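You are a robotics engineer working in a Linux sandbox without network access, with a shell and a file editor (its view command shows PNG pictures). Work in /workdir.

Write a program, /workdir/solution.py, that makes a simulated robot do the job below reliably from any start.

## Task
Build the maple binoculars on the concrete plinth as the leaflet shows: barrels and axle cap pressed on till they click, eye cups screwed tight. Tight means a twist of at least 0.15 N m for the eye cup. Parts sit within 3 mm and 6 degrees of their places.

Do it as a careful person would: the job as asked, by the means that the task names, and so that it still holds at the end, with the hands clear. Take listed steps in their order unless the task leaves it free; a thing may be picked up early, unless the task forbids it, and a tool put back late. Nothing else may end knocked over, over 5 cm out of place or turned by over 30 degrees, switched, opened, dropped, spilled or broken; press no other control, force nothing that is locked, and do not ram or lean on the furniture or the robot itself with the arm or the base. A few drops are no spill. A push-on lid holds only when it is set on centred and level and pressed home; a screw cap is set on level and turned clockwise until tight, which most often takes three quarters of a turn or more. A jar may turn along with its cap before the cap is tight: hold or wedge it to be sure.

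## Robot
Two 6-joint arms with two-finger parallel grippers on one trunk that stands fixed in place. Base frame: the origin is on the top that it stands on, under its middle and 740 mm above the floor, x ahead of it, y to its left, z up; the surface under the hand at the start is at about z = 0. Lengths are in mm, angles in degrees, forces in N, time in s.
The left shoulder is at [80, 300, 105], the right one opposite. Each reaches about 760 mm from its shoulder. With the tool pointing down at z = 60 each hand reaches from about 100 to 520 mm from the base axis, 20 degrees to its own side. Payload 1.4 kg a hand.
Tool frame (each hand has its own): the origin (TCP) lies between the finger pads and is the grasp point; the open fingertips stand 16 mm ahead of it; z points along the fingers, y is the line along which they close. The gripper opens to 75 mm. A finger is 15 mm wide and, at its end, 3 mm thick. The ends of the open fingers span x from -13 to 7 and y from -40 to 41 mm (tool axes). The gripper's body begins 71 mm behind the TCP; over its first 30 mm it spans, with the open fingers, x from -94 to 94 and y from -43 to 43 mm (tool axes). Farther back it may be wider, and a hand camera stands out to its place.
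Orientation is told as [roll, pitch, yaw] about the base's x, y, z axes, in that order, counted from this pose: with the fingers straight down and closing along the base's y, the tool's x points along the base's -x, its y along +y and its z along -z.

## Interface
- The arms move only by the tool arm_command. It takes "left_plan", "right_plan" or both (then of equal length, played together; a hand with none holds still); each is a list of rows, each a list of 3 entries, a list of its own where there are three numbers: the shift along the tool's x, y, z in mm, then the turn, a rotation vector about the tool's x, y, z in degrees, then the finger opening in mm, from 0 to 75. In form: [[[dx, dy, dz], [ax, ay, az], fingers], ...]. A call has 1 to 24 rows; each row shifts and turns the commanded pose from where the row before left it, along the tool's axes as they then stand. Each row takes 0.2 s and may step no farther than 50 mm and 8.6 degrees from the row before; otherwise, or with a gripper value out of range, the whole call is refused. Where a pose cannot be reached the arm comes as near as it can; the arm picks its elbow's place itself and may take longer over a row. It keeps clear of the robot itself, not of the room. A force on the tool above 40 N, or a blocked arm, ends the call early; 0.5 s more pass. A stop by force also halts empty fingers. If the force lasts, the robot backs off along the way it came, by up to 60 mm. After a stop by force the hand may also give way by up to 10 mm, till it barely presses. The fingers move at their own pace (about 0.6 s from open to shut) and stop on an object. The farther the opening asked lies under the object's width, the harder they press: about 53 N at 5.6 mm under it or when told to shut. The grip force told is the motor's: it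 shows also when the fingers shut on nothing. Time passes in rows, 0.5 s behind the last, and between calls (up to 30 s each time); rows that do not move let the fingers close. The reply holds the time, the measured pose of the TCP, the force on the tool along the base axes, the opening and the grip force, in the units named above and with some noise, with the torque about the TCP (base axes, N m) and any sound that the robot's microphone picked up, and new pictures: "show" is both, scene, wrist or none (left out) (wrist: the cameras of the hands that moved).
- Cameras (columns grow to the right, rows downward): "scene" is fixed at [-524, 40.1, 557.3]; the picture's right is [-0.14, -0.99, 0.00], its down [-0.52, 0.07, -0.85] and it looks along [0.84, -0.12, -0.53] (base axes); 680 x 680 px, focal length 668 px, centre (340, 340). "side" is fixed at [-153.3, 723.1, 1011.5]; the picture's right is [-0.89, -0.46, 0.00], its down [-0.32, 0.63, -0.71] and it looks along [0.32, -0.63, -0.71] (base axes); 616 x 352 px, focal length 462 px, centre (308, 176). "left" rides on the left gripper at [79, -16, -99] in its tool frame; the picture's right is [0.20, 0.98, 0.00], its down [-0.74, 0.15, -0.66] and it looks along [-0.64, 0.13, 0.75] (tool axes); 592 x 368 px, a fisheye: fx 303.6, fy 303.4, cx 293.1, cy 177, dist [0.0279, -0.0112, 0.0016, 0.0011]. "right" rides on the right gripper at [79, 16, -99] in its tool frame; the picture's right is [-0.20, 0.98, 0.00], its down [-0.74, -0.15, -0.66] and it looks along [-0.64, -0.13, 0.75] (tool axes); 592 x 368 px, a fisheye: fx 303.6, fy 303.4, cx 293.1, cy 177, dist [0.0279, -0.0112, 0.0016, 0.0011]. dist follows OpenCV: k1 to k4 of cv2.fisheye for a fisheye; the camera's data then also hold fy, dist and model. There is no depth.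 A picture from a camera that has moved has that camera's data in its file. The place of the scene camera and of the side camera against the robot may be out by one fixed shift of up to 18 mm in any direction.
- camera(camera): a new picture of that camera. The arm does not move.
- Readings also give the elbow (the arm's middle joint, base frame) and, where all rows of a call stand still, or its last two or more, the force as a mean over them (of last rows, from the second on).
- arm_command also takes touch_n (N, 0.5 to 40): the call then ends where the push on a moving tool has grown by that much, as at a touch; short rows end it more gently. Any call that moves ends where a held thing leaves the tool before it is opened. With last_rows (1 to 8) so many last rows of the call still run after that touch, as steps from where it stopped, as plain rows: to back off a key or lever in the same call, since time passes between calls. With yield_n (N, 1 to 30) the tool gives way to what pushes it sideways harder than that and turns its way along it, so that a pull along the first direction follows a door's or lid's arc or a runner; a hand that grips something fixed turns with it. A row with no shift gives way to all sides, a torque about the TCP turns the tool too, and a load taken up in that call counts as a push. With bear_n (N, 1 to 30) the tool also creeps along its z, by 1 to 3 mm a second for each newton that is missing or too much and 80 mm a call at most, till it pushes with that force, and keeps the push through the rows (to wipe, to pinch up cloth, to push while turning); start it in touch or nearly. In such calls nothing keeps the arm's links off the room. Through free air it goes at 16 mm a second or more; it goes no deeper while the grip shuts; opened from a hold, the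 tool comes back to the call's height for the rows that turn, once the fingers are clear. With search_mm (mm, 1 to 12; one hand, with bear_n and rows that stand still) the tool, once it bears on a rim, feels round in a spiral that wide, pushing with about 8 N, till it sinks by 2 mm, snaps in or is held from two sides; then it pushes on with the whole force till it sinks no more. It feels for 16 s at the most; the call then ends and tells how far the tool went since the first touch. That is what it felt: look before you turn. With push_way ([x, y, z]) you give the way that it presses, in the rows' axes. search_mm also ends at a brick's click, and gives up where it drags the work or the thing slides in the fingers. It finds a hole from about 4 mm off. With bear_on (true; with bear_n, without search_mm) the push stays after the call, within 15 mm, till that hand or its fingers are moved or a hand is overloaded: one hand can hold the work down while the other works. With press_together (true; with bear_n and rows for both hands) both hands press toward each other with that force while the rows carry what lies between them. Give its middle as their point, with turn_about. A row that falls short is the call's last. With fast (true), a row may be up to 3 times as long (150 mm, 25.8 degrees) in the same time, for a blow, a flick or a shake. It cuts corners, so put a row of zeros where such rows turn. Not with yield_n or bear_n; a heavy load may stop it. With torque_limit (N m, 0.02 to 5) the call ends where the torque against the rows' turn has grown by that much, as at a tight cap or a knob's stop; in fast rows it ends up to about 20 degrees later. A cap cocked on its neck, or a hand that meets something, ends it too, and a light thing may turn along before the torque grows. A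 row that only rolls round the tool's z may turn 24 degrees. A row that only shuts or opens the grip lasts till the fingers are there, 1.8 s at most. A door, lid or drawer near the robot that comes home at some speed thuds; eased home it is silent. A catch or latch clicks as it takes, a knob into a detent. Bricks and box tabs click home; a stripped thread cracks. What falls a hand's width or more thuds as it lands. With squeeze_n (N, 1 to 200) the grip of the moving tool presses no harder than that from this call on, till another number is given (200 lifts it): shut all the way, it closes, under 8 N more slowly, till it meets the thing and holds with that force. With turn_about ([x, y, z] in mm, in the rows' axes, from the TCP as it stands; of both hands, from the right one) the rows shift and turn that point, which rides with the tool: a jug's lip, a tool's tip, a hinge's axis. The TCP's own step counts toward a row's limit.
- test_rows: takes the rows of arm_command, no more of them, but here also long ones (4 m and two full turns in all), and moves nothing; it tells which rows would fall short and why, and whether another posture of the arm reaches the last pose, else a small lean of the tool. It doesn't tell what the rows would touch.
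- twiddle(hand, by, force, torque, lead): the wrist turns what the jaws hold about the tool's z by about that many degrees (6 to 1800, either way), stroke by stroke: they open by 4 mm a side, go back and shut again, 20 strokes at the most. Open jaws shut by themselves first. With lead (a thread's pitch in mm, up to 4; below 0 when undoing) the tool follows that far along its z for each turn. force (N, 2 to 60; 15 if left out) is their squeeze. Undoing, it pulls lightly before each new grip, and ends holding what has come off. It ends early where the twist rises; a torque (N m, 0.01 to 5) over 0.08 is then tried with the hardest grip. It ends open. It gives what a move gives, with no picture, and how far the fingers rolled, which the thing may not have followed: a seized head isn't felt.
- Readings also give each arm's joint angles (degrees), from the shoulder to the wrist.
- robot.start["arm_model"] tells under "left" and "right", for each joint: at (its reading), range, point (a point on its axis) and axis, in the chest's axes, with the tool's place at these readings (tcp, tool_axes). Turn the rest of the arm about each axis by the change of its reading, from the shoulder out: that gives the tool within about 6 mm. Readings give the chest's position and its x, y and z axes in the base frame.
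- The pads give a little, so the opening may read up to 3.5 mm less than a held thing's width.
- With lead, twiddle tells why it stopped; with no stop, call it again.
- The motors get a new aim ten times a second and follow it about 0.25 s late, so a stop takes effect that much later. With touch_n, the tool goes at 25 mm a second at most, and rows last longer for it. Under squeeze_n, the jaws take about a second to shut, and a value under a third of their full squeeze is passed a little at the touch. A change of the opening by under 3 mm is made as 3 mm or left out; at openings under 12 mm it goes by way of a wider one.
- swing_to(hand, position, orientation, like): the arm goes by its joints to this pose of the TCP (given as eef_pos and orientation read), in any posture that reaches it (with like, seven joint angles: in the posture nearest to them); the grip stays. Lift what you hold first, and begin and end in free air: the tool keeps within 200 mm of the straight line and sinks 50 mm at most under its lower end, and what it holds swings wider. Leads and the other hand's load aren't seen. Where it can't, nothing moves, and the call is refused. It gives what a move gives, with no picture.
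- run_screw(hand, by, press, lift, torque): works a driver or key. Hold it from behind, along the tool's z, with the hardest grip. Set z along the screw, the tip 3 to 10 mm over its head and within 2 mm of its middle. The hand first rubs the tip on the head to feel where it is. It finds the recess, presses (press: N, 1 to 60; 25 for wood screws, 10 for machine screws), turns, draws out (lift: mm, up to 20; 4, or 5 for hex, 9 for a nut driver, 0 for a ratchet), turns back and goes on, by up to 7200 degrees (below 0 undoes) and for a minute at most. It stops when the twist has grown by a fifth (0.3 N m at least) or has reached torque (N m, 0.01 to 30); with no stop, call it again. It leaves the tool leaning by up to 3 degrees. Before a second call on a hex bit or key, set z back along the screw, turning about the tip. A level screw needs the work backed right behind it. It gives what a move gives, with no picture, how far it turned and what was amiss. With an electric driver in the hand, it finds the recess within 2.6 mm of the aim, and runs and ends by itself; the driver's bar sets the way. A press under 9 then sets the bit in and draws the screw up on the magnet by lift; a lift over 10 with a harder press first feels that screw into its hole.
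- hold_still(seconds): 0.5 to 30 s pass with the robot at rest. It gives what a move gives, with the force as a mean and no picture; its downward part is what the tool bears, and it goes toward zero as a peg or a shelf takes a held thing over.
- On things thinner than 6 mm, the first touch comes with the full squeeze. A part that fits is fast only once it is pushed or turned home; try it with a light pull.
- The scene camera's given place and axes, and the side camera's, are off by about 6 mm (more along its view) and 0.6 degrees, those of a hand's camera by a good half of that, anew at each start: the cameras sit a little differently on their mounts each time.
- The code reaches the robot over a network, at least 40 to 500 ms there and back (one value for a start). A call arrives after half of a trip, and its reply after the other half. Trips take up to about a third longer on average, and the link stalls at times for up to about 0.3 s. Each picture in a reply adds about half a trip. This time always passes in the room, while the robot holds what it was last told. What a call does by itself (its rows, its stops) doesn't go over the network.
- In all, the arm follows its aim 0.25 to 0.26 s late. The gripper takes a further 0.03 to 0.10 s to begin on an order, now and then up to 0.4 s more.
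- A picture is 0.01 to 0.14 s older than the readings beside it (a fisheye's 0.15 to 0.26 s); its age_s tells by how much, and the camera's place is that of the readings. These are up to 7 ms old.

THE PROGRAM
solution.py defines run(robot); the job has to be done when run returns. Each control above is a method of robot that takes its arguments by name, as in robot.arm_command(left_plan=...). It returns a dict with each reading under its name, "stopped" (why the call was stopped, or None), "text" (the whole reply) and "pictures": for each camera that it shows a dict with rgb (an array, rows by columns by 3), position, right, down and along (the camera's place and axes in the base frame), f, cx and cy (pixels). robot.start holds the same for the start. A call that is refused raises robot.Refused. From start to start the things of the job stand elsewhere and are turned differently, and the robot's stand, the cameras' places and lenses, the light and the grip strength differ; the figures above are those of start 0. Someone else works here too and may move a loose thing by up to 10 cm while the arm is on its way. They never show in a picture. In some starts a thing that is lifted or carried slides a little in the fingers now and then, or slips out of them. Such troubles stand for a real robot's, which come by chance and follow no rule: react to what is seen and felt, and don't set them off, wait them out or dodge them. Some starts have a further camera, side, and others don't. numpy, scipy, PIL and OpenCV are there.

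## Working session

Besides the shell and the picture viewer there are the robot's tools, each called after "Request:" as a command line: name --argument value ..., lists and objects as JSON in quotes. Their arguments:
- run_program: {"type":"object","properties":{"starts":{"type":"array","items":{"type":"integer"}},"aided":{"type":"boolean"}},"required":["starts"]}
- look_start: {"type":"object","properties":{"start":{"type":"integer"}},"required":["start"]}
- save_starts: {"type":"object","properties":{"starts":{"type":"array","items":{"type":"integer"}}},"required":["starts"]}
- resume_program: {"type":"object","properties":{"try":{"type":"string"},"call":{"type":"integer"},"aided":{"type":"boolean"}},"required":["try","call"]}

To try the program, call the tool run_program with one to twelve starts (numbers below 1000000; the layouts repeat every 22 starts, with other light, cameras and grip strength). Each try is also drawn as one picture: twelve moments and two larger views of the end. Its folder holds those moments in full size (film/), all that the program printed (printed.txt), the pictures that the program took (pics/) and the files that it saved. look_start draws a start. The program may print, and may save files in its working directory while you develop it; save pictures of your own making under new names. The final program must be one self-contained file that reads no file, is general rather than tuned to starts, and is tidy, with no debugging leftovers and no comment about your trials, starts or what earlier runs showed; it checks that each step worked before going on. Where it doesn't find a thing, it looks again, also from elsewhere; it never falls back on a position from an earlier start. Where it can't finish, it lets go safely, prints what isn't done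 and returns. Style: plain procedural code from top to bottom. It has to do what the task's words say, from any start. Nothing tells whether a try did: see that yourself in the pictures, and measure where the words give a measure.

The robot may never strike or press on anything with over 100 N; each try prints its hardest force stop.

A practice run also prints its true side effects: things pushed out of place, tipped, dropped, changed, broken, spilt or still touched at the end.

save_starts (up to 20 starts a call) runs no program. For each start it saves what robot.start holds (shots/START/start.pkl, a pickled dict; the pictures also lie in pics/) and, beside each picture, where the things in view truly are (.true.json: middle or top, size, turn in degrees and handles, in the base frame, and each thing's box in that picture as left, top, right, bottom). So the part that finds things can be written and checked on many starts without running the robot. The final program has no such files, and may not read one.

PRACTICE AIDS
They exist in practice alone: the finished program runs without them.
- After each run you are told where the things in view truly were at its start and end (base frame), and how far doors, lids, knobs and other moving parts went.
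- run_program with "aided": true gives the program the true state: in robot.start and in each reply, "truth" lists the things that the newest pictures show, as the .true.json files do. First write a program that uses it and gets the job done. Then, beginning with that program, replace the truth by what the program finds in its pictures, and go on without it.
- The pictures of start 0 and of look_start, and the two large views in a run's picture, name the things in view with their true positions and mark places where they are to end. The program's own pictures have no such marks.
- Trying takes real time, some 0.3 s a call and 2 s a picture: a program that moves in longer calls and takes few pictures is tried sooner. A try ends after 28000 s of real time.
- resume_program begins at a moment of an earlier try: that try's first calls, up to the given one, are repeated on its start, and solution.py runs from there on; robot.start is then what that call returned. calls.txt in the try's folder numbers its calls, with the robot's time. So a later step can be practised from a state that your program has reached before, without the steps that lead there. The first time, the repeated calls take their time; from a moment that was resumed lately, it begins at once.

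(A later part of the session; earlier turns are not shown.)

```bash
cd /workdir; cat src/1_base.py src/2_arm.py
```

```text
"""Builds the maple binoculars on the concrete plinth, as the leaflet shows.

The hand cameras find the parts by colour and outline. Every picture is matched
against edge models of the parts, and one Kalman filter keeps both the parts'
poses and the errors of the arms' readings. Each part is then gripped, measured
in the hand, lined up over its place, put on, and checked.

Lengths are in mm, angles in degrees, forces in N. A pose is a 4 x 4 matrix.
"""
import itertools
from types import SimpleNamespace as Record

import cv2
import numpy as np
from numpy.linalg import inv, norm
from scipy.linalg import block_diag
from scipy.spatial import ConvexHull

DEG = np.pi / 180
UP = np.array([0.0, 0.0, 1.0])
job = Record()  # all that is known about the robot and the table; filled by begin()


class Trouble(Exception):
    """A step has not worked."""


# ---------------------------------------------------------------- poses

def rotation(vector):
    return cv2.Rodrigues(np.array(vector, float) * DEG)[0]


def rotvec(matrix):
    return cv2.Rodrigues(np.ascontiguousarray(matrix[:3, :3]))[0].ravel() / DEG


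def shift(x=0.0, y=0.0, z=0.0):
    pose = np.eye(4)
    pose[:3, 3] = x, y, z
    return pose


def turn(axis, angle):
    """The pose, or array of poses, turned about axis 0, 1 or 2."""
    angle = np.asarray(angle, float) * DEG
    i, j = (axis + 1) % 3, (axis + 2) % 3
    pose = np.zeros(angle.shape + (4, 4))
    pose[..., axis, axis] = pose[..., 3, 3] = 1
    pose[..., i, i] = pose[..., j, j] = np.cos(angle)
    pose[..., j, i] = np.sin(angle)
    pose[..., i, j] = -np.sin(angle)
    return pose


def apply(pose, points):
    return points @ np.swapaxes(pose[..., :3, :3], -1, -2) + (
        pose[:3, 3] if pose.ndim == 2 else pose[..., None, :3, 3])


def nudge(pose, step):
    """The pose shifted by step[:3] and turned about its own origin by step[3:]."""
    moved = pose.copy()
    moved[:3, 3] += step[:3]
    moved[:3, :3] = rotation(step[3:]) @ pose[:3, :3]
    return moved


def gap(start, end):
    """The step that nudges start into end."""
    return np.r_[end[:3, 3] - start[:3, 3], rotvec(end[:3, :3] @ start[:3, :3].T)]


def lever(offset):
    """Maps a step of a body to the step of its point at this offset."""
    matrix = np.eye(6)
    matrix[:3, 3:] = np.cross(np.eye(3), offset).T * DEG
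    return matrix


def unit(vectors):
    return vectors / (norm(vectors, axis=-1, keepdims=True) + 1e-12)


def wrap(angle, period=360):
    return (angle + period / 2) % period - period / 2


def heading(vector):
    return np.arctan2(vector[1], vector[0]) / DEG


def slant(pose):
    """The angle between the pose's z and the vertical."""
    return np.arccos(np.clip(pose[2, 2], -1, 1)) / DEG


def grid(*axes):
    return np.stack(np.meshgrid(*axes, indexing="ij"), -1).reshape(-1, len(axes)).astype(float)


# ---------------------------------------------------------------- the shapes of the parts

AROUND = turn(2, np.arange(1, 360, 2))[:, :2, 0]
CHAMFER = 0.4


def solid(z0, z1, r0, r1=None, x=(0, 0), y=0, narrow=0.0, holes=(), chamfers=(CHAMFER, CHAMFER)):
    """A layer of a part: all within a radius of a flat core, less round holes (x, radius).

    The radius goes from r0 at the bottom to r1 at the top, and loses narrow per mm of x.
    The outer edges at the bottom and at the top lose the chamfers.
    """
    return Record(z0=z0, z1=z1, r0=r0, r1=r0 if r1 is None else r1, x0=x[0], x1=x[1], y=y,
                  narrow=narrow, holes=holes, chamfers=chamfers)


def side_distance(layer, points):
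    x, y, z = points[..., 0], np.abs(points[..., 1]), points[..., 2]
    core = np.minimum(np.maximum(x - 1.08 * layer.narrow * y, layer.x0), layer.x1)
    radius = layer.r0 - layer.narrow * (core - layer.x0)
    if layer.r1 != layer.r0:
        radius = radius + np.interp(z, [layer.z0, layer.z1], [0, layer.r1 - layer.r0])
    return np.hypot(x - core, np.maximum(y - layer.y, 0)) - radius


def distance_to(layers, points):
    """The signed distance of points from a shape whose holes are filled."""
    nearest = np.full(points.shape[:-1], np.inf)
    for layer in layers:
        side = side_distance(layer, points)
        level = np.maximum(layer.z0 - points[..., 2], points[..., 2] - layer.z1)
        both = np.hypot(np.maximum(side, 0), np.maximum(level, 0))
        nearest = np.minimum(nearest, both + np.minimum(np.maximum(side, level), 0))
    return nearest


def filled(layers, points):
    result = np.zeros(len(points), bool)
    for layer in layers:
        inside = (side_distance(layer, points) < 0) & (points[:, 2] > layer.z0) & (points[:, 2] < layer.z1)
        for x, radius in layer.holes:
            inside &= np.hypot(points[:, 0] - x, points[:, 1]) > radius
        result |= inside
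    return result


def outline(layer, radius):
    """The points of a layer's outline that face the directions AROUND."""
    x = np.where(AROUND[:, 0] > layer.narrow, layer.x1, layer.x0)
    core = np.c_[x, np.sign(AROUND[:, 1]) * layer.y]
    return core + AROUND * (radius - layer.narrow * (x - layer.x0))[:, None]


def spread(loop, z, spacing):
    """Evenly spaced points on a closed line at height z, with their tangents."""
    loop = np.vstack([loop, loop[:1]])
    length = np.r_[0, np.cumsum(norm(np.diff(loop, axis=0), axis=1))]
    count = int(np.clip(length[-1] / spacing, 12, 110))
    at = (np.arange(count) + 0.5) * length[-1] / count
    before, after = (np.c_[np.interp(at + d, length, loop[:, 0]), np.interp(at + d, length, loop[:, 1]),
                           np.full(count, z)] for d in (-0.3, 0.3))
    return (before + after) / 2, unit(after - before) * length[-1] / count


def rims(layers):
    """Points on a shape's edges, tangents as long as their spacing, and for outer corners the faces' normals and chamfer."""
    found = []
    for layer in layers:
        for z, radius, outer in zip((layer.z0, layer.z1), (layer.r0, layer.r1), layer.chamfers):
            for loop, chamfer in [(outline(layer, radius), outer)] + [(AROUND * r + [x, 0], CHAMFER) for x, r in layer.holes]:
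                on, along = spread(loop, z, 2.5)
                faces = np.stack([np.cross(unit(along), UP), np.tile(UP, (len(on), 1))], 1)
                signs = grid((-1, 1), (-1, 1))
                inside = np.array([filled(layers, on - (sign * [0.5, 0.1]) @ faces) for sign in signs]).T
                faces *= (inside @ signs * (inside.sum(1, keepdims=True) == 1))[..., None]
                edge = inside.sum(1) % 2 == 1
                found.append((on[edge], along[edge], faces[edge], np.full((edge.sum(), 1), chamfer)))
    return [np.concatenate(column) for column in zip(*found)]


def packing(layers):
    """Balls that cover a shape's surface, as rows of x, y, z and radius."""
    rows = []
    for layer in layers:
        radius = max(layer.r0, layer.r1)
        spans = ((layer.x0 - radius, layer.x1 + radius), (-layer.y - radius, layer.y + radius), (layer.z0, layer.z1))
        rows.append(grid(*[np.linspace(a + 3, b - 3, int((b - a) / 9) + 2) if b - a > 9 else [(a + b) / 2]
                           for a, b in spans]))
    centres = np.vstack(rows)
    centres = centres[np.abs(distance_to(layers, centres) + 4) < 5]
    return np.c_[centres, np.full(len(centres), 5)]


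def shape(colour, layers, period=0, lying=None):
    """A kind of part. It looks alike every period degrees about its z (0: round).

    lying is its slant and the height of its origin when it rests on its side.
    """
    hulls = [np.vstack([np.c_[outline(layer, r)[::6], np.full(30, z)]
                        for z, r in ((layer.z0, layer.r0), (layer.z1, layer.r1))]) for layer in layers]
    skin = np.vstack(hulls)
    middle = (skin.min(0) + skin.max(0)) / 2
    return Record(colour=colour, layers=layers, period=period, lying=lying, height=layers[-1].z1,
                  rims=rims(layers), hulls=hulls, body=[hull for hull, layer in zip(hulls, layers) if layer.r0 + layer.y > 5],
                  balls=packing(layers), skin=skin, middle=middle, size=norm(skin - middle, axis=1).max())


def ring(colour, radius, height):
    return shape(colour, [solid(0, height, radius, holes=[(0, 4.4)])], lying=(90, radius))


BARREL_X, PIN_X = 52, 32  # from the middle of the plinth to a barrel and to an eyepiece pin
SHAPES = {
    "plinth": shape("concrete", [
        solid(0, 22, 4.2, x=(-90.8, 90.8), y=40.8, chamfers=(0.1, 0)),
        solid(22, 32, 4.2, x=(-90.8, 90.8), y=40.8, holes=[(-BARREL_X, 28.5), (BARREL_X, 28.5)])], period=180),
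    "lens hood": shape("walnut", [
        solid(0, 25.7, 27.9, holes=[(0, 18)]), solid(25.7, 32.9, 23.4, holes=[(0, 21.2)], chamfers=(0, 0.2))], lying=(90, 28)),
    "lens": shape("blue", [solid(0, 15, 20.5, chamfers=(1, 1.3))], lying=(90, 20.5)),
    "barrel": shape("maple", [
        solid(0, 15.2, 27.9, 28, holes=[(0, 24.6)], chamfers=(0.2, 0)), solid(15.2, 19.4, 28, 28.1),
        solid(19.4, 52, 28.1, 21.8, chamfers=(0, 0.7)), solid(52, 75, 8, chamfers=(0, 1.3))], lying=(100.6, 31.1)),
    "bridge": shape("walnut", [
        solid(0, 10, 20.7, x=(-BARREL_X, BARREL_X), holes=[(-BARREL_X, 8.6), (BARREL_X, 8.6)], chamfers=(0.4, 0.6)),
        solid(10, 19, 3.9, x=(-30, -30), chamfers=(0, 1.2)), solid(10, 19, 3.9, x=(30, 30), chamfers=(0, 1.2)),
        solid(10, 74, 3.75, chamfers=(0, 1.2))], period=180),
    "prism housing": shape("maple", [
        solid(0, 31.8, 23.8, x=(0, 20), narrow=0.37, chamfers=(0.1, 0.5)),
        solid(31.8, 78, 3.75, x=(20, 20), chamfers=(0, 1.5))], period=360),
    "yoke": shape("walnut", [
        solid(0, 11, 14.8, x=(-PIN_X, PIN_X), holes=[(-PIN_X, 4.6), (0, 4.6), (PIN_X, 4.6)], chamfers=(0.4, 0.6))], period=180),
    "focus ring": ring("walnut", 13.1, 13),
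    "dioptre ring": ring("red", 13.1, 12),
    "axle cap": shape("brass", [solid(0, 10.3, 7.8), solid(10.3, 14.3, 7.8, 4.8)], lying=(90, 8)),
    "long eyepiece": ring("maple", 11.95, 25.9),
    "short eyepiece": ring("maple", 11.95, 13.8),
    "eye cup": shape("black", [
        solid(0, 10, 13.2, holes=[(0, 4.35)]), solid(10, 17.8, 12.8, 15.6, holes=[(0, 9)])], lying=(82, 13)),
}
PAIRED = ("lens hood", "lens", "barrel", "prism housing", "eye cup")


# ---------------------------------------------------------------- the arms

JOINT_AXES = (2, 1, 1, 1, 0, 2)
LINKS = [shift(), shift(20, 0, 105.1), shift(0, 0, 264), shift(-60, 0, 245.05), shift(0, 0, 74), shift()]
TOOL = shift(44, 0, 166.3)
DOWN = turn(1, 180)
LOWEST = np.array([-148, -88, 26, -88, -88, -118])  # a straighter elbow than this cannot be steered
HIGHEST = np.array([148, 118, 175, 88, 88, 118])

STIFFNESS = np.array([1.4, 1.4, 1.4, 0.175, 0.175, 0.175])  # N m for each degree that a joint trails its command
GIVE = np.array([0.35, 0.05, 0.04, 0.07, 0.11, 0.1])  # and how far the link then trails its reading

# What lies between an arm's readings and its true pose: where its base stands, the joints' zeros,
# their sag under load, a rest that is new in each picture, and how the camera sits on its mount.
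ERRORS = 30
BASE, ZERO, FLEX, JITTER, MOUNT = (slice(i, i + 6) for i in range(0, ERRORS, 6))
ERROR_MEAN = np.r_[np.zeros(12), 0, 0.05, 0, 0.57, 1.0, 0, np.zeros(12)]
ERROR_SPREAD = np.array([6, 6, 6, 0.5, 0.5, 0.01,
                         1, 1, 1.5, 2.5, 2.5, 2.5,
                         0.01, 0.06, 0.1, 0.3, 0.5, 0.01,
                         0.06, 0.04, 0.05, 0.1, 0.1, 0.1,
                         2, 2, 2, 0.35, 0.35, 0.35])


def chain(base, joints):
    """The poses of the six links and of the tool, for one posture or an array of them."""
    poses = []
    for j, (link, axis) in enumerate(zip(LINKS, JOINT_AXES)):
        base = base @ link @ turn(axis, joints[..., j])
        poses.append(base)
    return np.stack(poses + [base @ TOOL], -3)


def solve(base, tool):
    """The joint angles for a tool pose, or for an array of them; NaN where the arm is too short."""
    wrist = inv(base) @ tool @ inv(TOOL)
    x, y, z = (wrist[..., i, 3] for i in range(3))
    swivel = np.arctan2(y, x) / DEG
    hand = turn(2, -swivel) @ wrist
    pitch = np.arctan2(hand[..., 0, 2], hand[..., 2, 2]) % (2 * np.pi)
    out = np.hypot(x, y) - 20 - 74 * np.sin(pitch)
    up = z - 105.1 - 74 * np.cos(pitch)
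    upper, fore = 264, np.hypot(60, 245.05)
    cosine = (out ** 2 + up ** 2 - upper ** 2 - fore ** 2) / (2 * upper * fore)
    bend = np.arccos(np.where(np.abs(cosine) <= 1, cosine, np.nan))
    shoulder = np.arctan2(out, up) - np.arctan2(fore * np.sin(bend), upper + fore * cosine)
    elbow = bend + np.arctan2(60, 245.05)
    return np.stack([swivel * DEG, shoulder, elbow, pitch - shoulder - elbow,
                     np.arcsin(-np.clip(hand[..., 1, 2], -1, 1)),
                     np.arctan2(hand[..., 1, 0], hand[..., 1, 1])], -1) / DEG


def joint_axes(poses):
    return np.stack([poses[..., j, :3, axis] for j, axis in enumerate(JOINT_AXES)], -2)


def jacobian(poses, point):
    """How a point on the hand shifts and turns for a degree of each joint."""
    axes = joint_axes(poses)
    return np.vstack([np.cross(axes, point - poses[:6, :3, 3]).T * DEG, axes.T])


def loads(joints):
    """The torque of the arm's weight on each joint, in N m."""
    poses = chain(np.eye(4), joints)
    at = poses[..., :6, :3, 3]
    hand = (poses[..., 5, :, :] @ [8, 0, 70, 1])[..., None, :3]
    centres = np.concatenate([(at[..., :4, :] + at[..., 1:5, :]) / 2, at[..., 4:5, :], hand], -2)
    weights = 9.81 * np.array([0, 1.2, 1.0, 0.4, 0.4, 0.6])[:, None]
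    carried = np.triu(np.ones((6, 6)))
    moments = carried @ (centres * weights) - at * (carried @ weights)
    return (np.cross(moments, -UP) * joint_axes(poses)).sum(-1) / 1000


def true_base(arm):
    return nudge(arm.base, arm.error[BASE])


def joint_error(arm, read):
    return arm.error[ZERO] + arm.error[FLEX] * loads(read) + arm.error[JITTER]


def posture(arm):
    """The joint angles as they truly stand."""
    return arm.read + joint_error(arm, arm.read)


def tool_pose(arm, joints=None):
    return chain(true_base(arm), posture(arm) if joints is None else joints)[..., 6, :, :]


def mount(arm):
    return nudge(arm.mount, arm.error[MOUNT])


def slack(arm, joints):
    """How far the postures are from the nearest joint limit."""
    read = joints - arm.error[ZERO]
    return np.nan_to_num(np.minimum(read - LOWEST, HIGHEST - read).min(-1), nan=-99)


def pointing(yaw, tilt):
    """The tool with level closing line, its fingers leaning by tilt towards the heading yaw."""
    return turn(2, yaw) @ turn(1, -np.asarray(tilt)) @ DOWN


# ---------------------------------------------------------------- the shape of the hand

# Cuts through a finger: z, x of its back, and its inner and outer face counted from the half opening.
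FINGER = np.array([(16, -5.5, 0, 2.7), (-10.8, -29, 1.2, 7.6), (-33, -48, 2.1, 16.7), (-58, -80, 3, 27)])
FINGER_FRONT = 7


def convex(corners):
    return Record(corners=corners, faces=np.unique(ConvexHull(corners).equations.round(4), axis=0))


def finger_piece(cuts, side):
    return convex(np.vstack([grid([back, FINGER_FRONT], [side * inner, side * outer], [z])
                             for z, back, inner, outer in cuts]))


FINGER_PIECES = [(side, finger_piece(cuts, side)) for side in (-1, 1) for cuts in (FINGER[:2], FINGER[1:])]
HAND_PIECES = FINGER_PIECES + [(0, convex(grid([-10, 14], [-66, 66], [-100, -58])))]


def balls_along(start, end, radius, side=0, spacing=None):
    """Rows of x, y, z, radius, and the side of the finger that they move with."""
    count = int(np.ceil(norm(np.subtract(end, start)) / (spacing or radius))) + 1
    return np.c_[np.linspace(start, end, count), np.tile([radius, side], (count, 1))]


def finger_balls(side):
    rows = []
    for z in (14.6, 11, 6, 0, -7, -15, -25, -36, -48, -58):
        back, inner, outer = (np.interp(-z, -FINGER[:, 0], FINGER[:, i]) for i in (1, 2, 3))
        radius, y = (outer - inner) / 2, side * (outer + inner) / 2
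        rows.append(balls_along((back + radius, y, z), (FINGER_FRONT - radius, y, z), radius, side, 2 * radius + 1.5))
    return np.vstack(rows)


def hand_balls(camera):
    body = [balls_along((x, -42, -80), (x, 42, -80), 24, spacing=28) for x in (-72, -40, -8)]
    return np.vstack([finger_balls(-1), finger_balls(1)] + body + [
        balls_along((-44, 0, -120), (-44, 0, -166), 42), balls_along(camera, camera, 22),
        balls_along((0, camera[1], -130), (60, camera[1], -112), 14, spacing=20)])


LINK_BALLS = {1: balls_along((0, 0, 70), (0, 0, 230), 40),
              2: np.vstack([balls_along((0, 0, 0), (-55, 0, 25), 60), balls_along((-60, 0, 65), (-60, 0, 245), 40)]),
              3: np.vstack([balls_along((0, 0, 37), (0, 0, 74), 40), balls_along((-35, 0, 74), (-60, 0, 74), 38)])}
```

```bash
cd /workdir; cat src/3_see.py
```

```text
# ---------------------------------------------------------------- pictures

# Log red/green and log blue/green, counted from those of the table top.
COLOURS = {"table": (0, 0), "grey": (0.16, 0.12), "concrete": (0.2, -0.04), "maple": (0.31, -0.13),
           "walnut": (0.52, -0.21), "red": (1.1, 0.02), "blue": (-0.45, 0.6), "brass": (0.42, -0.8),
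           "floor": (-0.05, 0.22)}
COLOUR_INDEX = {name: i for i, name in enumerate(list(COLOURS) + ["black"])}


def picture_pose(picture):
    left, _, right = np.linalg.svd(np.array([picture["right"], picture["down"], picture["along"]]).T)
    pose = shift(*picture["position"])
    pose[:3, :3] = left @ right
    return pose


def colour_map(rgb, camera):
    """Names each pixel's colour. The table top is the reference, which takes out the camera's cast."""
    light = np.log(cv2.GaussianBlur(rgb.astype(np.float32), (0, 0), 1.0) + 6)
    red, blue, green = light[..., 0] - light[..., 1], light[..., 2] - light[..., 1], light[..., 1]
    table = (red < -0.07) & (red > -0.35) & (blue < 0.03) & (blue > -0.3) & (green > 3.8)
    if table.mean() > 0.1 or camera not in job.table_colour:
        job.table_colour[camera] = [np.median(c[table]) if table.any() else usual
                                    for c, usual in ((red, -0.15), (blue, -0.09), (green, 4.6))]
    red, blue, green = (c - own for c, own in zip((red, blue, green), job.table_colour[camera]))
    names = np.argmin([(red - a) ** 2 + (blue - b) ** 2 for a, b in COLOURS.values()], 0).astype(np.uint8)
    names[(names <= COLOUR_INDEX["concrete"]) & (names > 0) & (green < -0.35)] = COLOUR_INDEX["black"]
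    names[(names == 0) & (green < -1.1)] = COLOUR_INDEX["black"]
    return names


def new_view(picture, camera):
    rgb = np.asarray(picture["rgb"])
    view = Record(focal=np.array([picture["f"], picture.get("fy", picture["f"])]),
                  centre=np.array([picture["cx"], picture["cy"]]), dist=picture.get("dist"),
                  limit=np.array(rgb.shape[1::-1]) - 1, pose=picture_pose(picture), arm=job.arms.get(camera),
                  tone=cv2.GaussianBlur(rgb.astype(np.float32) + 6, (0, 0), 0.5),
                  colours=colour_map(rgb, camera), light=job.table_colour[camera][2],
                  hand=np.zeros(rgb.shape[:2], np.uint8), seen={})
    if view.arm:
        view.read = solve(view.arm.base, view.pose @ inv(view.arm.mount)) - GIVE * view.arm.strain
        view.width = view.arm.width
        for side, piece in HAND_PIECES:
            corners = apply(inv(mount(view.arm)) @ shift(y=side * view.width / 2), piece.corners)
            between = np.linspace(corners[:, None], corners[None], 7).reshape(-1, 3)
            paint(view.hand, project(view, between[between[:, 2] > 1]))
        view.hand = cv2.dilate(view.hand, np.ones((7, 7)))
    return view


def fisheye_gain(view, angle):
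    return 1 + np.polyval(list(view.dist)[::-1] + [0], angle ** 2)


def project(view, points):
    """The pixels of points that are given in the camera's axes."""
    if view.dist is None:
        scale = 1 / np.maximum(points[..., 2], 1)
    else:
        off = np.hypot(points[..., 0], points[..., 1]) + 1e-9
        angle = np.arctan2(off, points[..., 2])
        scale = angle * fisheye_gain(view, np.minimum(angle, 1.5)) / off
    return points[..., :2] * scale[..., None] * view.focal + view.centre


def on_level(view, pixels, z):
    """Where the pixels' rays meet the height z; far away for rays that do not go down."""
    flat = (np.asarray(pixels, float) - view.centre) / view.focal
    off = norm(flat, axis=-1, keepdims=True)
    angle = np.arctan(off)
    if view.dist is not None:
        for _ in range(5):
            angle = off / fisheye_gain(view, angle)
    ray = np.concatenate([unit(flat) * np.sin(angle), np.cos(angle)], -1) @ view.pose[:3, :3].T
    return view.pose[:3, 3] + ray * np.abs(view.pose[2, 3] - z) / np.maximum(-ray[..., 2:], 0.01)


def within(view, pixels, border=0):
    return ((pixels >= border) & (pixels <= view.limit - border)).all(-1)


def sample(image, pixels):
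    x, y = (np.clip(pixels[..., i] + 0.5, 0, image.shape[1 - i] - 1).astype(int) for i in (0, 1))
    return image[y, x]


def paint(mask, pixels):
    cv2.fillConvexPoly(mask, cv2.convexHull(np.round(pixels * 8).astype(np.int32)), 1, shift=3)


def silhouette(view, hulls, pose):
    """The mask of a shape at this pose in the camera's axes."""
    mask = np.zeros_like(view.hand)
    for hull in hulls:
        paint(mask, project(view, apply(pose, hull)))
    return mask


# ---------------------------------------------------------------- what a picture should show

def place_camera(view):
    """Updates the view's pose, and how that pose depends on the arm's errors."""
    arm = view.arm
    poses = chain(true_base(arm), view.read + joint_error(arm, view.read))
    view.pose = poses[6] @ mount(arm)
    joints = jacobian(poses, view.pose[:3, 3])
    view.by_error = np.hstack([lever(view.pose[:3, 3] - true_base(arm)[:3, 3]), joints, joints * loads(view.read),
                               joints, block_diag(poses[6, :3, :3], poses[6, :3, :3])])


def world_pose(part):
    """A held part's pose is kept in the axes of that hand's camera."""
    return tool_pose(part.holder) @ mount(part.holder) @ part.pose if part.holder else part.pose


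def seen_pose(view, part):
    return part.pose if part.holder and part.holder is view.arm else inv(view.pose) @ world_pose(part)


def seen_by_state(view, part):
    """How the part's pose in the camera's axes depends on the filter's state."""
    matrix = np.zeros((6, len(job.doubt)))
    if part.holder:
        matrix[:, part.slot] = np.eye(6)
    else:
        axes = block_diag(view.pose[:3, :3].T, view.pose[:3, :3].T)
        matrix[:, part.slot] = axes
        matrix[:, view.arm.slot] = -axes @ lever(part.pose[:3, 3] - view.pose[:3, 3]) @ view.by_error
    return matrix


def edges(form, eye):
    """A shape's rims and the lines where its sides turn away from the eye: points, sharp corners, and tangents.

    The tangents' length is the points' weight. It is less where two faces meet in view, as there the light decides.
    """
    corners, along, faces, chamfers = form.rims
    to_side, to_flat = ((eye - corners) * faces[:, 0]).sum(1)[:, None], ((eye - corners) * faces[:, 1]).sum(1)[:, None]
    outer = to_side * to_flat < 0
    rim = corners - chamfers * np.where(outer & (np.abs(to_side) > np.abs(to_flat)), faces[:, 0], faces[:, 1])
    points, tangents = [], [along * np.where(outer, 1, 0.4)]
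    for layer in form.layers:
        foot, rise, grow = outline(layer, layer.r0), layer.z1 - layer.z0, layer.r1 - layer.r0
        facing = ((eye[:2] - foot) * AROUND).sum(1) > grow / rise * (eye[2] - layer.z0)
        count = int(rise / 2)
        for i in np.flatnonzero(facing != np.roll(facing, 1)):
            along = np.r_[AROUND[i] * grow, rise] / count
            points.append(np.r_[foot[i], layer.z0] + (np.arange(count)[:, None] + 0.5) * along)
            tangents.append(np.tile(along, (count, 1)))
    return np.vstack([rim] + points), np.vstack([corners] + points), np.vstack(tangents)


def behind_layers(layers, points, eye, margin):
    """Which points the layers, grown by the margin, hide from the eye."""
    way = eye - points
    way[np.abs(way) < 1e-6] = 1e-6
    start = 0.5 / norm(way, axis=1)
    flat = (way[:, :2] ** 2).sum(1)
    hidden = np.zeros(len(points), bool)
    for layer in layers:
        ends = (np.array([[layer.z0 + 0.1], [layer.z1 - 0.1]]) - points[:, 2]) / way[:, 2]
        enter, leave = np.maximum(ends.min(0), start), np.minimum(ends.max(0), 1)
        closest = [((x - points[:, 0]) * way[:, 0] - points[:, 1] * way[:, 1]) / flat for x in {layer.x0, layer.x1}]
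        steps = np.minimum(np.maximum([enter, leave, -points[:, 1] / way[:, 1]] + closest, enter), leave)
        on = points + steps[..., None] * way
        blocked = (enter < leave) & (side_distance(layer, on).min(0) < margin)
        for x, radius in layer.holes:
            blocked &= np.hypot(on[:2, :, 0] - x, on[:2, :, 1]).max(0) > radius - margin
        hidden |= blocked
    return hidden


def behind_hand(arm, width, points):
    """Which points, given in the camera's axes, the hand hides."""
    hidden = np.zeros(len(points), bool)
    for side, piece in HAND_PIECES:
        camera = shift(y=-side * width / 2) @ mount(arm)
        room = 1.0 - piece.faces[:, 3] - piece.faces[:, :3] @ camera[:3, 3]
        rate = points @ camera[:3, :3].T @ piece.faces[:, :3].T + 1e-9
        enter = np.where(rate < 0, room / rate, 0).max(1)
        hidden |= enter < np.where(rate > 0, room / rate, 1).min(1).clip(max=1)
    return hidden


def in_sight(view, part, pose, points):
    """Which points of a part, at this pose in the camera's axes, the picture shows."""
    seen = apply(pose, points)
    keep = within(view, project(view, seen), 4)
    keep[keep] = ~behind_layers(part.form.layers, points[keep], inv(pose)[:3, 3], -0.15)
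    keep[keep] = ~behind_hand(view.arm, view.width, seen[keep])
    middle = apply(pose, part.form.middle)
    for other in job.parts:
        if other is part or not keep.any():
            continue
        other_pose = seen_pose(view, other)
        centre = apply(other_pose, other.form.middle)
        along = np.clip(centre @ middle / (middle @ middle), 0, 1)
        if norm(centre - along * middle) < other.form.size + part.form.size:
            back = inv(other_pose)
            keep[keep] = ~behind_layers(other.form.layers, apply(back, seen[keep]), back[:3, 3], 0.5)
    return keep


def visible_edges(view, part, pose):
    points, corners, tangents = edges(part.form, inv(pose)[:3, 3])
    keep = in_sight(view, part, pose, corners)
    return points[keep], tangents[keep]


# ---------------------------------------------------------------- matching edges

def crossing(view, pose, points, tangents):
    """For edge points: pixel, direction across the edge, length in pixels, and pixels across per step of the pose."""
    seen, along = apply(pose, points), tangents @ pose[:3, :3].T
    normal = unit(np.cross(seen, along))
    pixels, across, ahead = project(view, np.stack([seen, seen + 0.1 * normal, seen + 0.1 * along]))
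    rate = 10 * norm(across - pixels, axis=1)[:, None]
    by_step = rate * np.c_[normal, np.cross(seen - pose[:3, 3], normal) * DEG]
    return pixels, unit(across - pixels), 10 * norm(ahead - pixels, axis=1), by_step


def contrast(tone, pixels, across):
    """How strongly brightness and colour change across the edge at these pixels (points x samples x 2)."""
    along = across[:, None, ::-1] * [1, -1]
    change = 0
    for aside, sign in itertools.product((-0.7, 0.7), (-0.5, 0.5)):
        at = (pixels + aside * along + sign * across[:, None]).astype(np.float32)
        light = cv2.remap(tone, at, None, cv2.INTER_LINEAR, borderMode=cv2.BORDER_REPLICATE)
        change = change + sign * light
    grey = change.mean(-1, keepdims=True)
    return np.sqrt((grey[..., 0] ** 2 + 2 * ((change - grey) ** 2).sum(-1)) / (4 * light.mean((1, 2))[:, None]))


def nearest_edge(view, pixels, across, reach):
    """How far across each point the likeliest edge lies, and how strong it is."""
    offsets = np.arange(-reach - 0.5, reach + 0.51, 0.5)
    strength = contrast(view.tone, pixels[:, None] + across[:, None] * offsets[:, None], across)
    left, here, right = strength[:, :-2], strength[:, 1:-1], strength[:, 2:]
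    peaks = here * (here >= left) * (here > right)
    best = (np.arange(len(pixels)), (peaks * np.exp(-(offsets[1:-1] / reach) ** 2)).argmax(1))
    fine = 0.25 * (left - right)[best] / np.minimum((left - 2 * here + right)[best], -1e-6)
    return offsets[1:-1][best[1]] + np.clip(fine, -0.25, 0.25), peaks[best]


def best_shift(view, pixels, across, doubt, reach):
    """The shift in the picture that lays the edge points best on edges."""
    some = slice(None, None, len(pixels) // 100 + 1)
    shifts = grid(*[np.linspace(-reach, reach, int(min(2 * reach + 1, 51)))] * 2)
    unlikely = ((shifts @ inv(doubt + np.eye(2))) * shifts).sum(1)
    shifts, unlikely = shifts[unlikely < 14], unlikely[unlikely < 14]
    strength = contrast(view.tone, pixels[some, None] + shifts, across[some])
    return shifts[(np.minimum(strength, 0.45).mean(0) * (1 - 0.015 * unlikely)).argmax()]


def match(view, part, pose, doubt, farthest=45):
    """Fits the part's edges to the picture, from a pose in the camera's axes that has this covariance.

    Gives the step from that pose, the picture's evidence as information and pull, and the share of edges found.
    """
    points, tangents = visible_edges(view, part, pose)
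    if len(points) < 12:
        return None
    pixels, across, length, by_step = crossing(view, pose, points, tangents)
    if length.sum() < 30:
        return None
    step, reaches = np.zeros(6), (2.5, 1.5, 1.5)
    loose = np.sqrt(((by_step @ doubt) * by_step).sum(1).max())
    if loose > 1.0:
        middle = apply(pose, points.mean(0))
        moves = (project(view, middle + np.eye(3)) - project(view, middle)).T @ lever(middle - pose[:3, 3])[:3]
        spread_px = moves @ doubt @ moves.T
        found = best_shift(view, pixels, across, spread_px, min(3 * loose, farthest))
        step, reaches = doubt @ moves.T @ inv(spread_px + 0.3 * np.eye(2)) @ found, (4, 3, 2.5, 2, 1.5, 1.5)
    for reach in reaches:
        pixels, across, length, by_step = crossing(view, nudge(pose, step), points, tangents)
        offset, strength = nearest_edge(view, pixels, across, reach)
        weight = np.minimum(length / 3, 1) * np.clip((strength - 0.12) / 0.5, 0, 1) / 0.4 ** 2
        wanted, miss = offset + by_step @ step, offset
        for scale in (reach / 2, reach / 3, reach / 4):
            weighed = by_step.T * weight / (1 + (miss / scale) ** 2)
            information, pull = weighed @ by_step, weighed @ wanted
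            step = np.linalg.solve(np.eye(6) + doubt @ information, doubt @ pull)
            miss = wanted - by_step @ step
    good = (np.abs(miss) < np.maximum(0.7, 0.4 * norm(by_step[:, :3], axis=1))) & (strength > 0.2)
    return Record(step=step, pose=nudge(pose, step), information=information, pull=pull,
                  share=length[good].sum() / length.sum(), length=length[good].sum())


def colour_share(view, part, pose, colour):
    """The share of the part's open surface that shows this colour."""
    mask = cv2.erode(silhouette(view, part.form.body, pose), np.ones((3, 3))) > view.hand
    return np.mean(view.colours[mask] == COLOUR_INDEX[colour]) if mask.sum() > 15 else np.nan


# ---------------------------------------------------------------- the filter

def correct(by_state, information, pull):
    """One Kalman update of the arms' errors and the parts' poses."""
    shared = job.doubt @ by_state.T
    gain = shared @ inv(np.eye(len(pull)) + information @ by_state @ shared)
    change = gain @ pull
    job.doubt -= gain @ information @ shared.T
    job.doubt = (job.doubt + job.doubt.T) / 2
    for arm in job.arms.values():
        arm.error = arm.error + change[arm.slot]
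    for part in job.parts:
        part.pose = nudge(part.pose, change[part.slot])


def set_doubt(slot, spreads):
    job.doubt[slot, :] = job.doubt[:, slot] = 0
    job.doubt[slot, slot] = np.diag(np.square(spreads))


def looseness(part, spreads):
    """The covariance of a part's pose for these spreads along and about the table's axes."""
    axes = world_pose(part)[:3, :3] @ part.pose[:3, :3].T
    spin = part.pose[:3, 2] * (part.form.period == 0)
    factor = block_diag(axes.T, (np.eye(3) - np.outer(spin, spin)) @ axes.T) * spreads
    return factor @ factor.T


def add_doubt(part, spreads):
    job.doubt[part.slot, part.slot] += looseness(part, spreads)


def reset_doubt(part, spreads):
    set_doubt(part.slot, np.zeros(6))
    add_doubt(part, spreads)


def evidence(view, part, fit):
    """A fit's information and pull, allowing for the bias that blur gives to the edges of small things."""
    ray = apply(fit.pose, part.form.middle)
    pixel = norm(ray) / view.focal[0]
    bias = block_diag(np.eye(3) * (0.05 + 0.2 * pixel) ** 2 + np.outer(ray, ray) * (0.15 * pixel / part.form.size) ** 2,
                      np.eye(3) * (0.3 * pixel / part.form.size / DEG) ** 2)
    damping = inv(np.eye(6) + fit.information @ bias)
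    return damping @ fit.information, damping @ fit.pull


def use_fit(view, part, fit):
    correct(seen_by_state(view, part), *evidence(view, part, fit))
    place_camera(view)
    view.seen[part.number] = fit


def try_part(view, part, farthest=45):
    by_state = seen_by_state(view, part)
    return match(view, part, seen_pose(view, part), by_state @ job.doubt @ by_state.T, farthest)


def in_picture(view, part):
    middle = apply(seen_pose(view, part), part.form.middle)
    return norm(middle) < 40 * part.form.size and within(view, project(view, middle), -300 * part.form.size / norm(middle))


SLIP = [0.7, 0.7, 3, 3, 3, 1]  # how a part may slide in the fingers


def follow_held(view, part):
    """Keeps the pose that a held part had when it was gripped, unless the picture plainly shows that it has slid."""
    own = job.doubt[part.slot, part.slot]
    loose = own + looseness(part, SLIP)
    fit = match(view, part, part.pose, loose)
    if not fit or fit.share < 0.45:
        return
    information, pull = evidence(view, part, fit)
    gains = [pull @ doubt @ np.linalg.solve(np.eye(6) + information @ doubt, pull) for doubt in (own, loose)]
    view.seen[part.number] = fit
    if gains[1] - gains[0] > 12:
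        add_doubt(part, SLIP)
        use_fit(view, part, fit)


def try_nearby(view, part, fit):
    """A loose part that fits badly may have been shifted or turned a little. Gives the better fit."""
    by_state = seen_by_state(view, part)
    spreads, kept = [4, 4, 0, 0, 0, 8], part.pose
    doubt = by_state @ job.doubt @ by_state.T + by_state[:, part.slot] @ looseness(part, spreads) @ by_state[:, part.slot].T
    for angle in (0, -18, 18) if part.form.period else (0,):
        pose = nudge(kept, np.r_[0, 0, 0, 0, 0, angle])
        other = match(view, part, inv(view.pose) @ pose, doubt)
        if other and other.share > max(fit.share + 0.15, 0.65):
            part.pose, fit = pose, other
    if part.pose is not kept:
        add_doubt(part, spreads)
    return fit


def absorb(view):
    """Matches the known parts in a hand's picture, the plainest first. Forgets loose ones that are plainly gone."""
    arm = view.arm
    arm.error[JITTER] = 0
    set_doubt(slice(arm.slot.start + JITTER.start, arm.slot.start + JITTER.stop), ERROR_SPREAD[JITTER])
    place_camera(view)
    view.seen = {}
    if held_by(arm):
        follow_held(view, held_by(arm))
    missed = []
    for part in sorted(job.parts, key=lambda part: norm(seen_pose(view, part)[:3, 3]) / part.form.size):
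        if not part.holder and in_picture(view, part):
            fit = try_part(view, part)
            if fit and fit.share < 0.7 and job.surveyed and not part.built:
                fit = try_nearby(view, part, fit)
            if fit and fit.share > 0.5 and not colour_share(view, part, fit.pose, "table") > 0.6:
                use_fit(view, part, fit)
            elif fit and not part.built:
                missed.append(part)
    for part in missed:
        pose = seen_pose(view, part)
        if job.surveyed and norm(pose[:3, 3]) < 20 * part.form.size and colour_share(view, part, pose, "table") > 0.6:
            forget(part)
```

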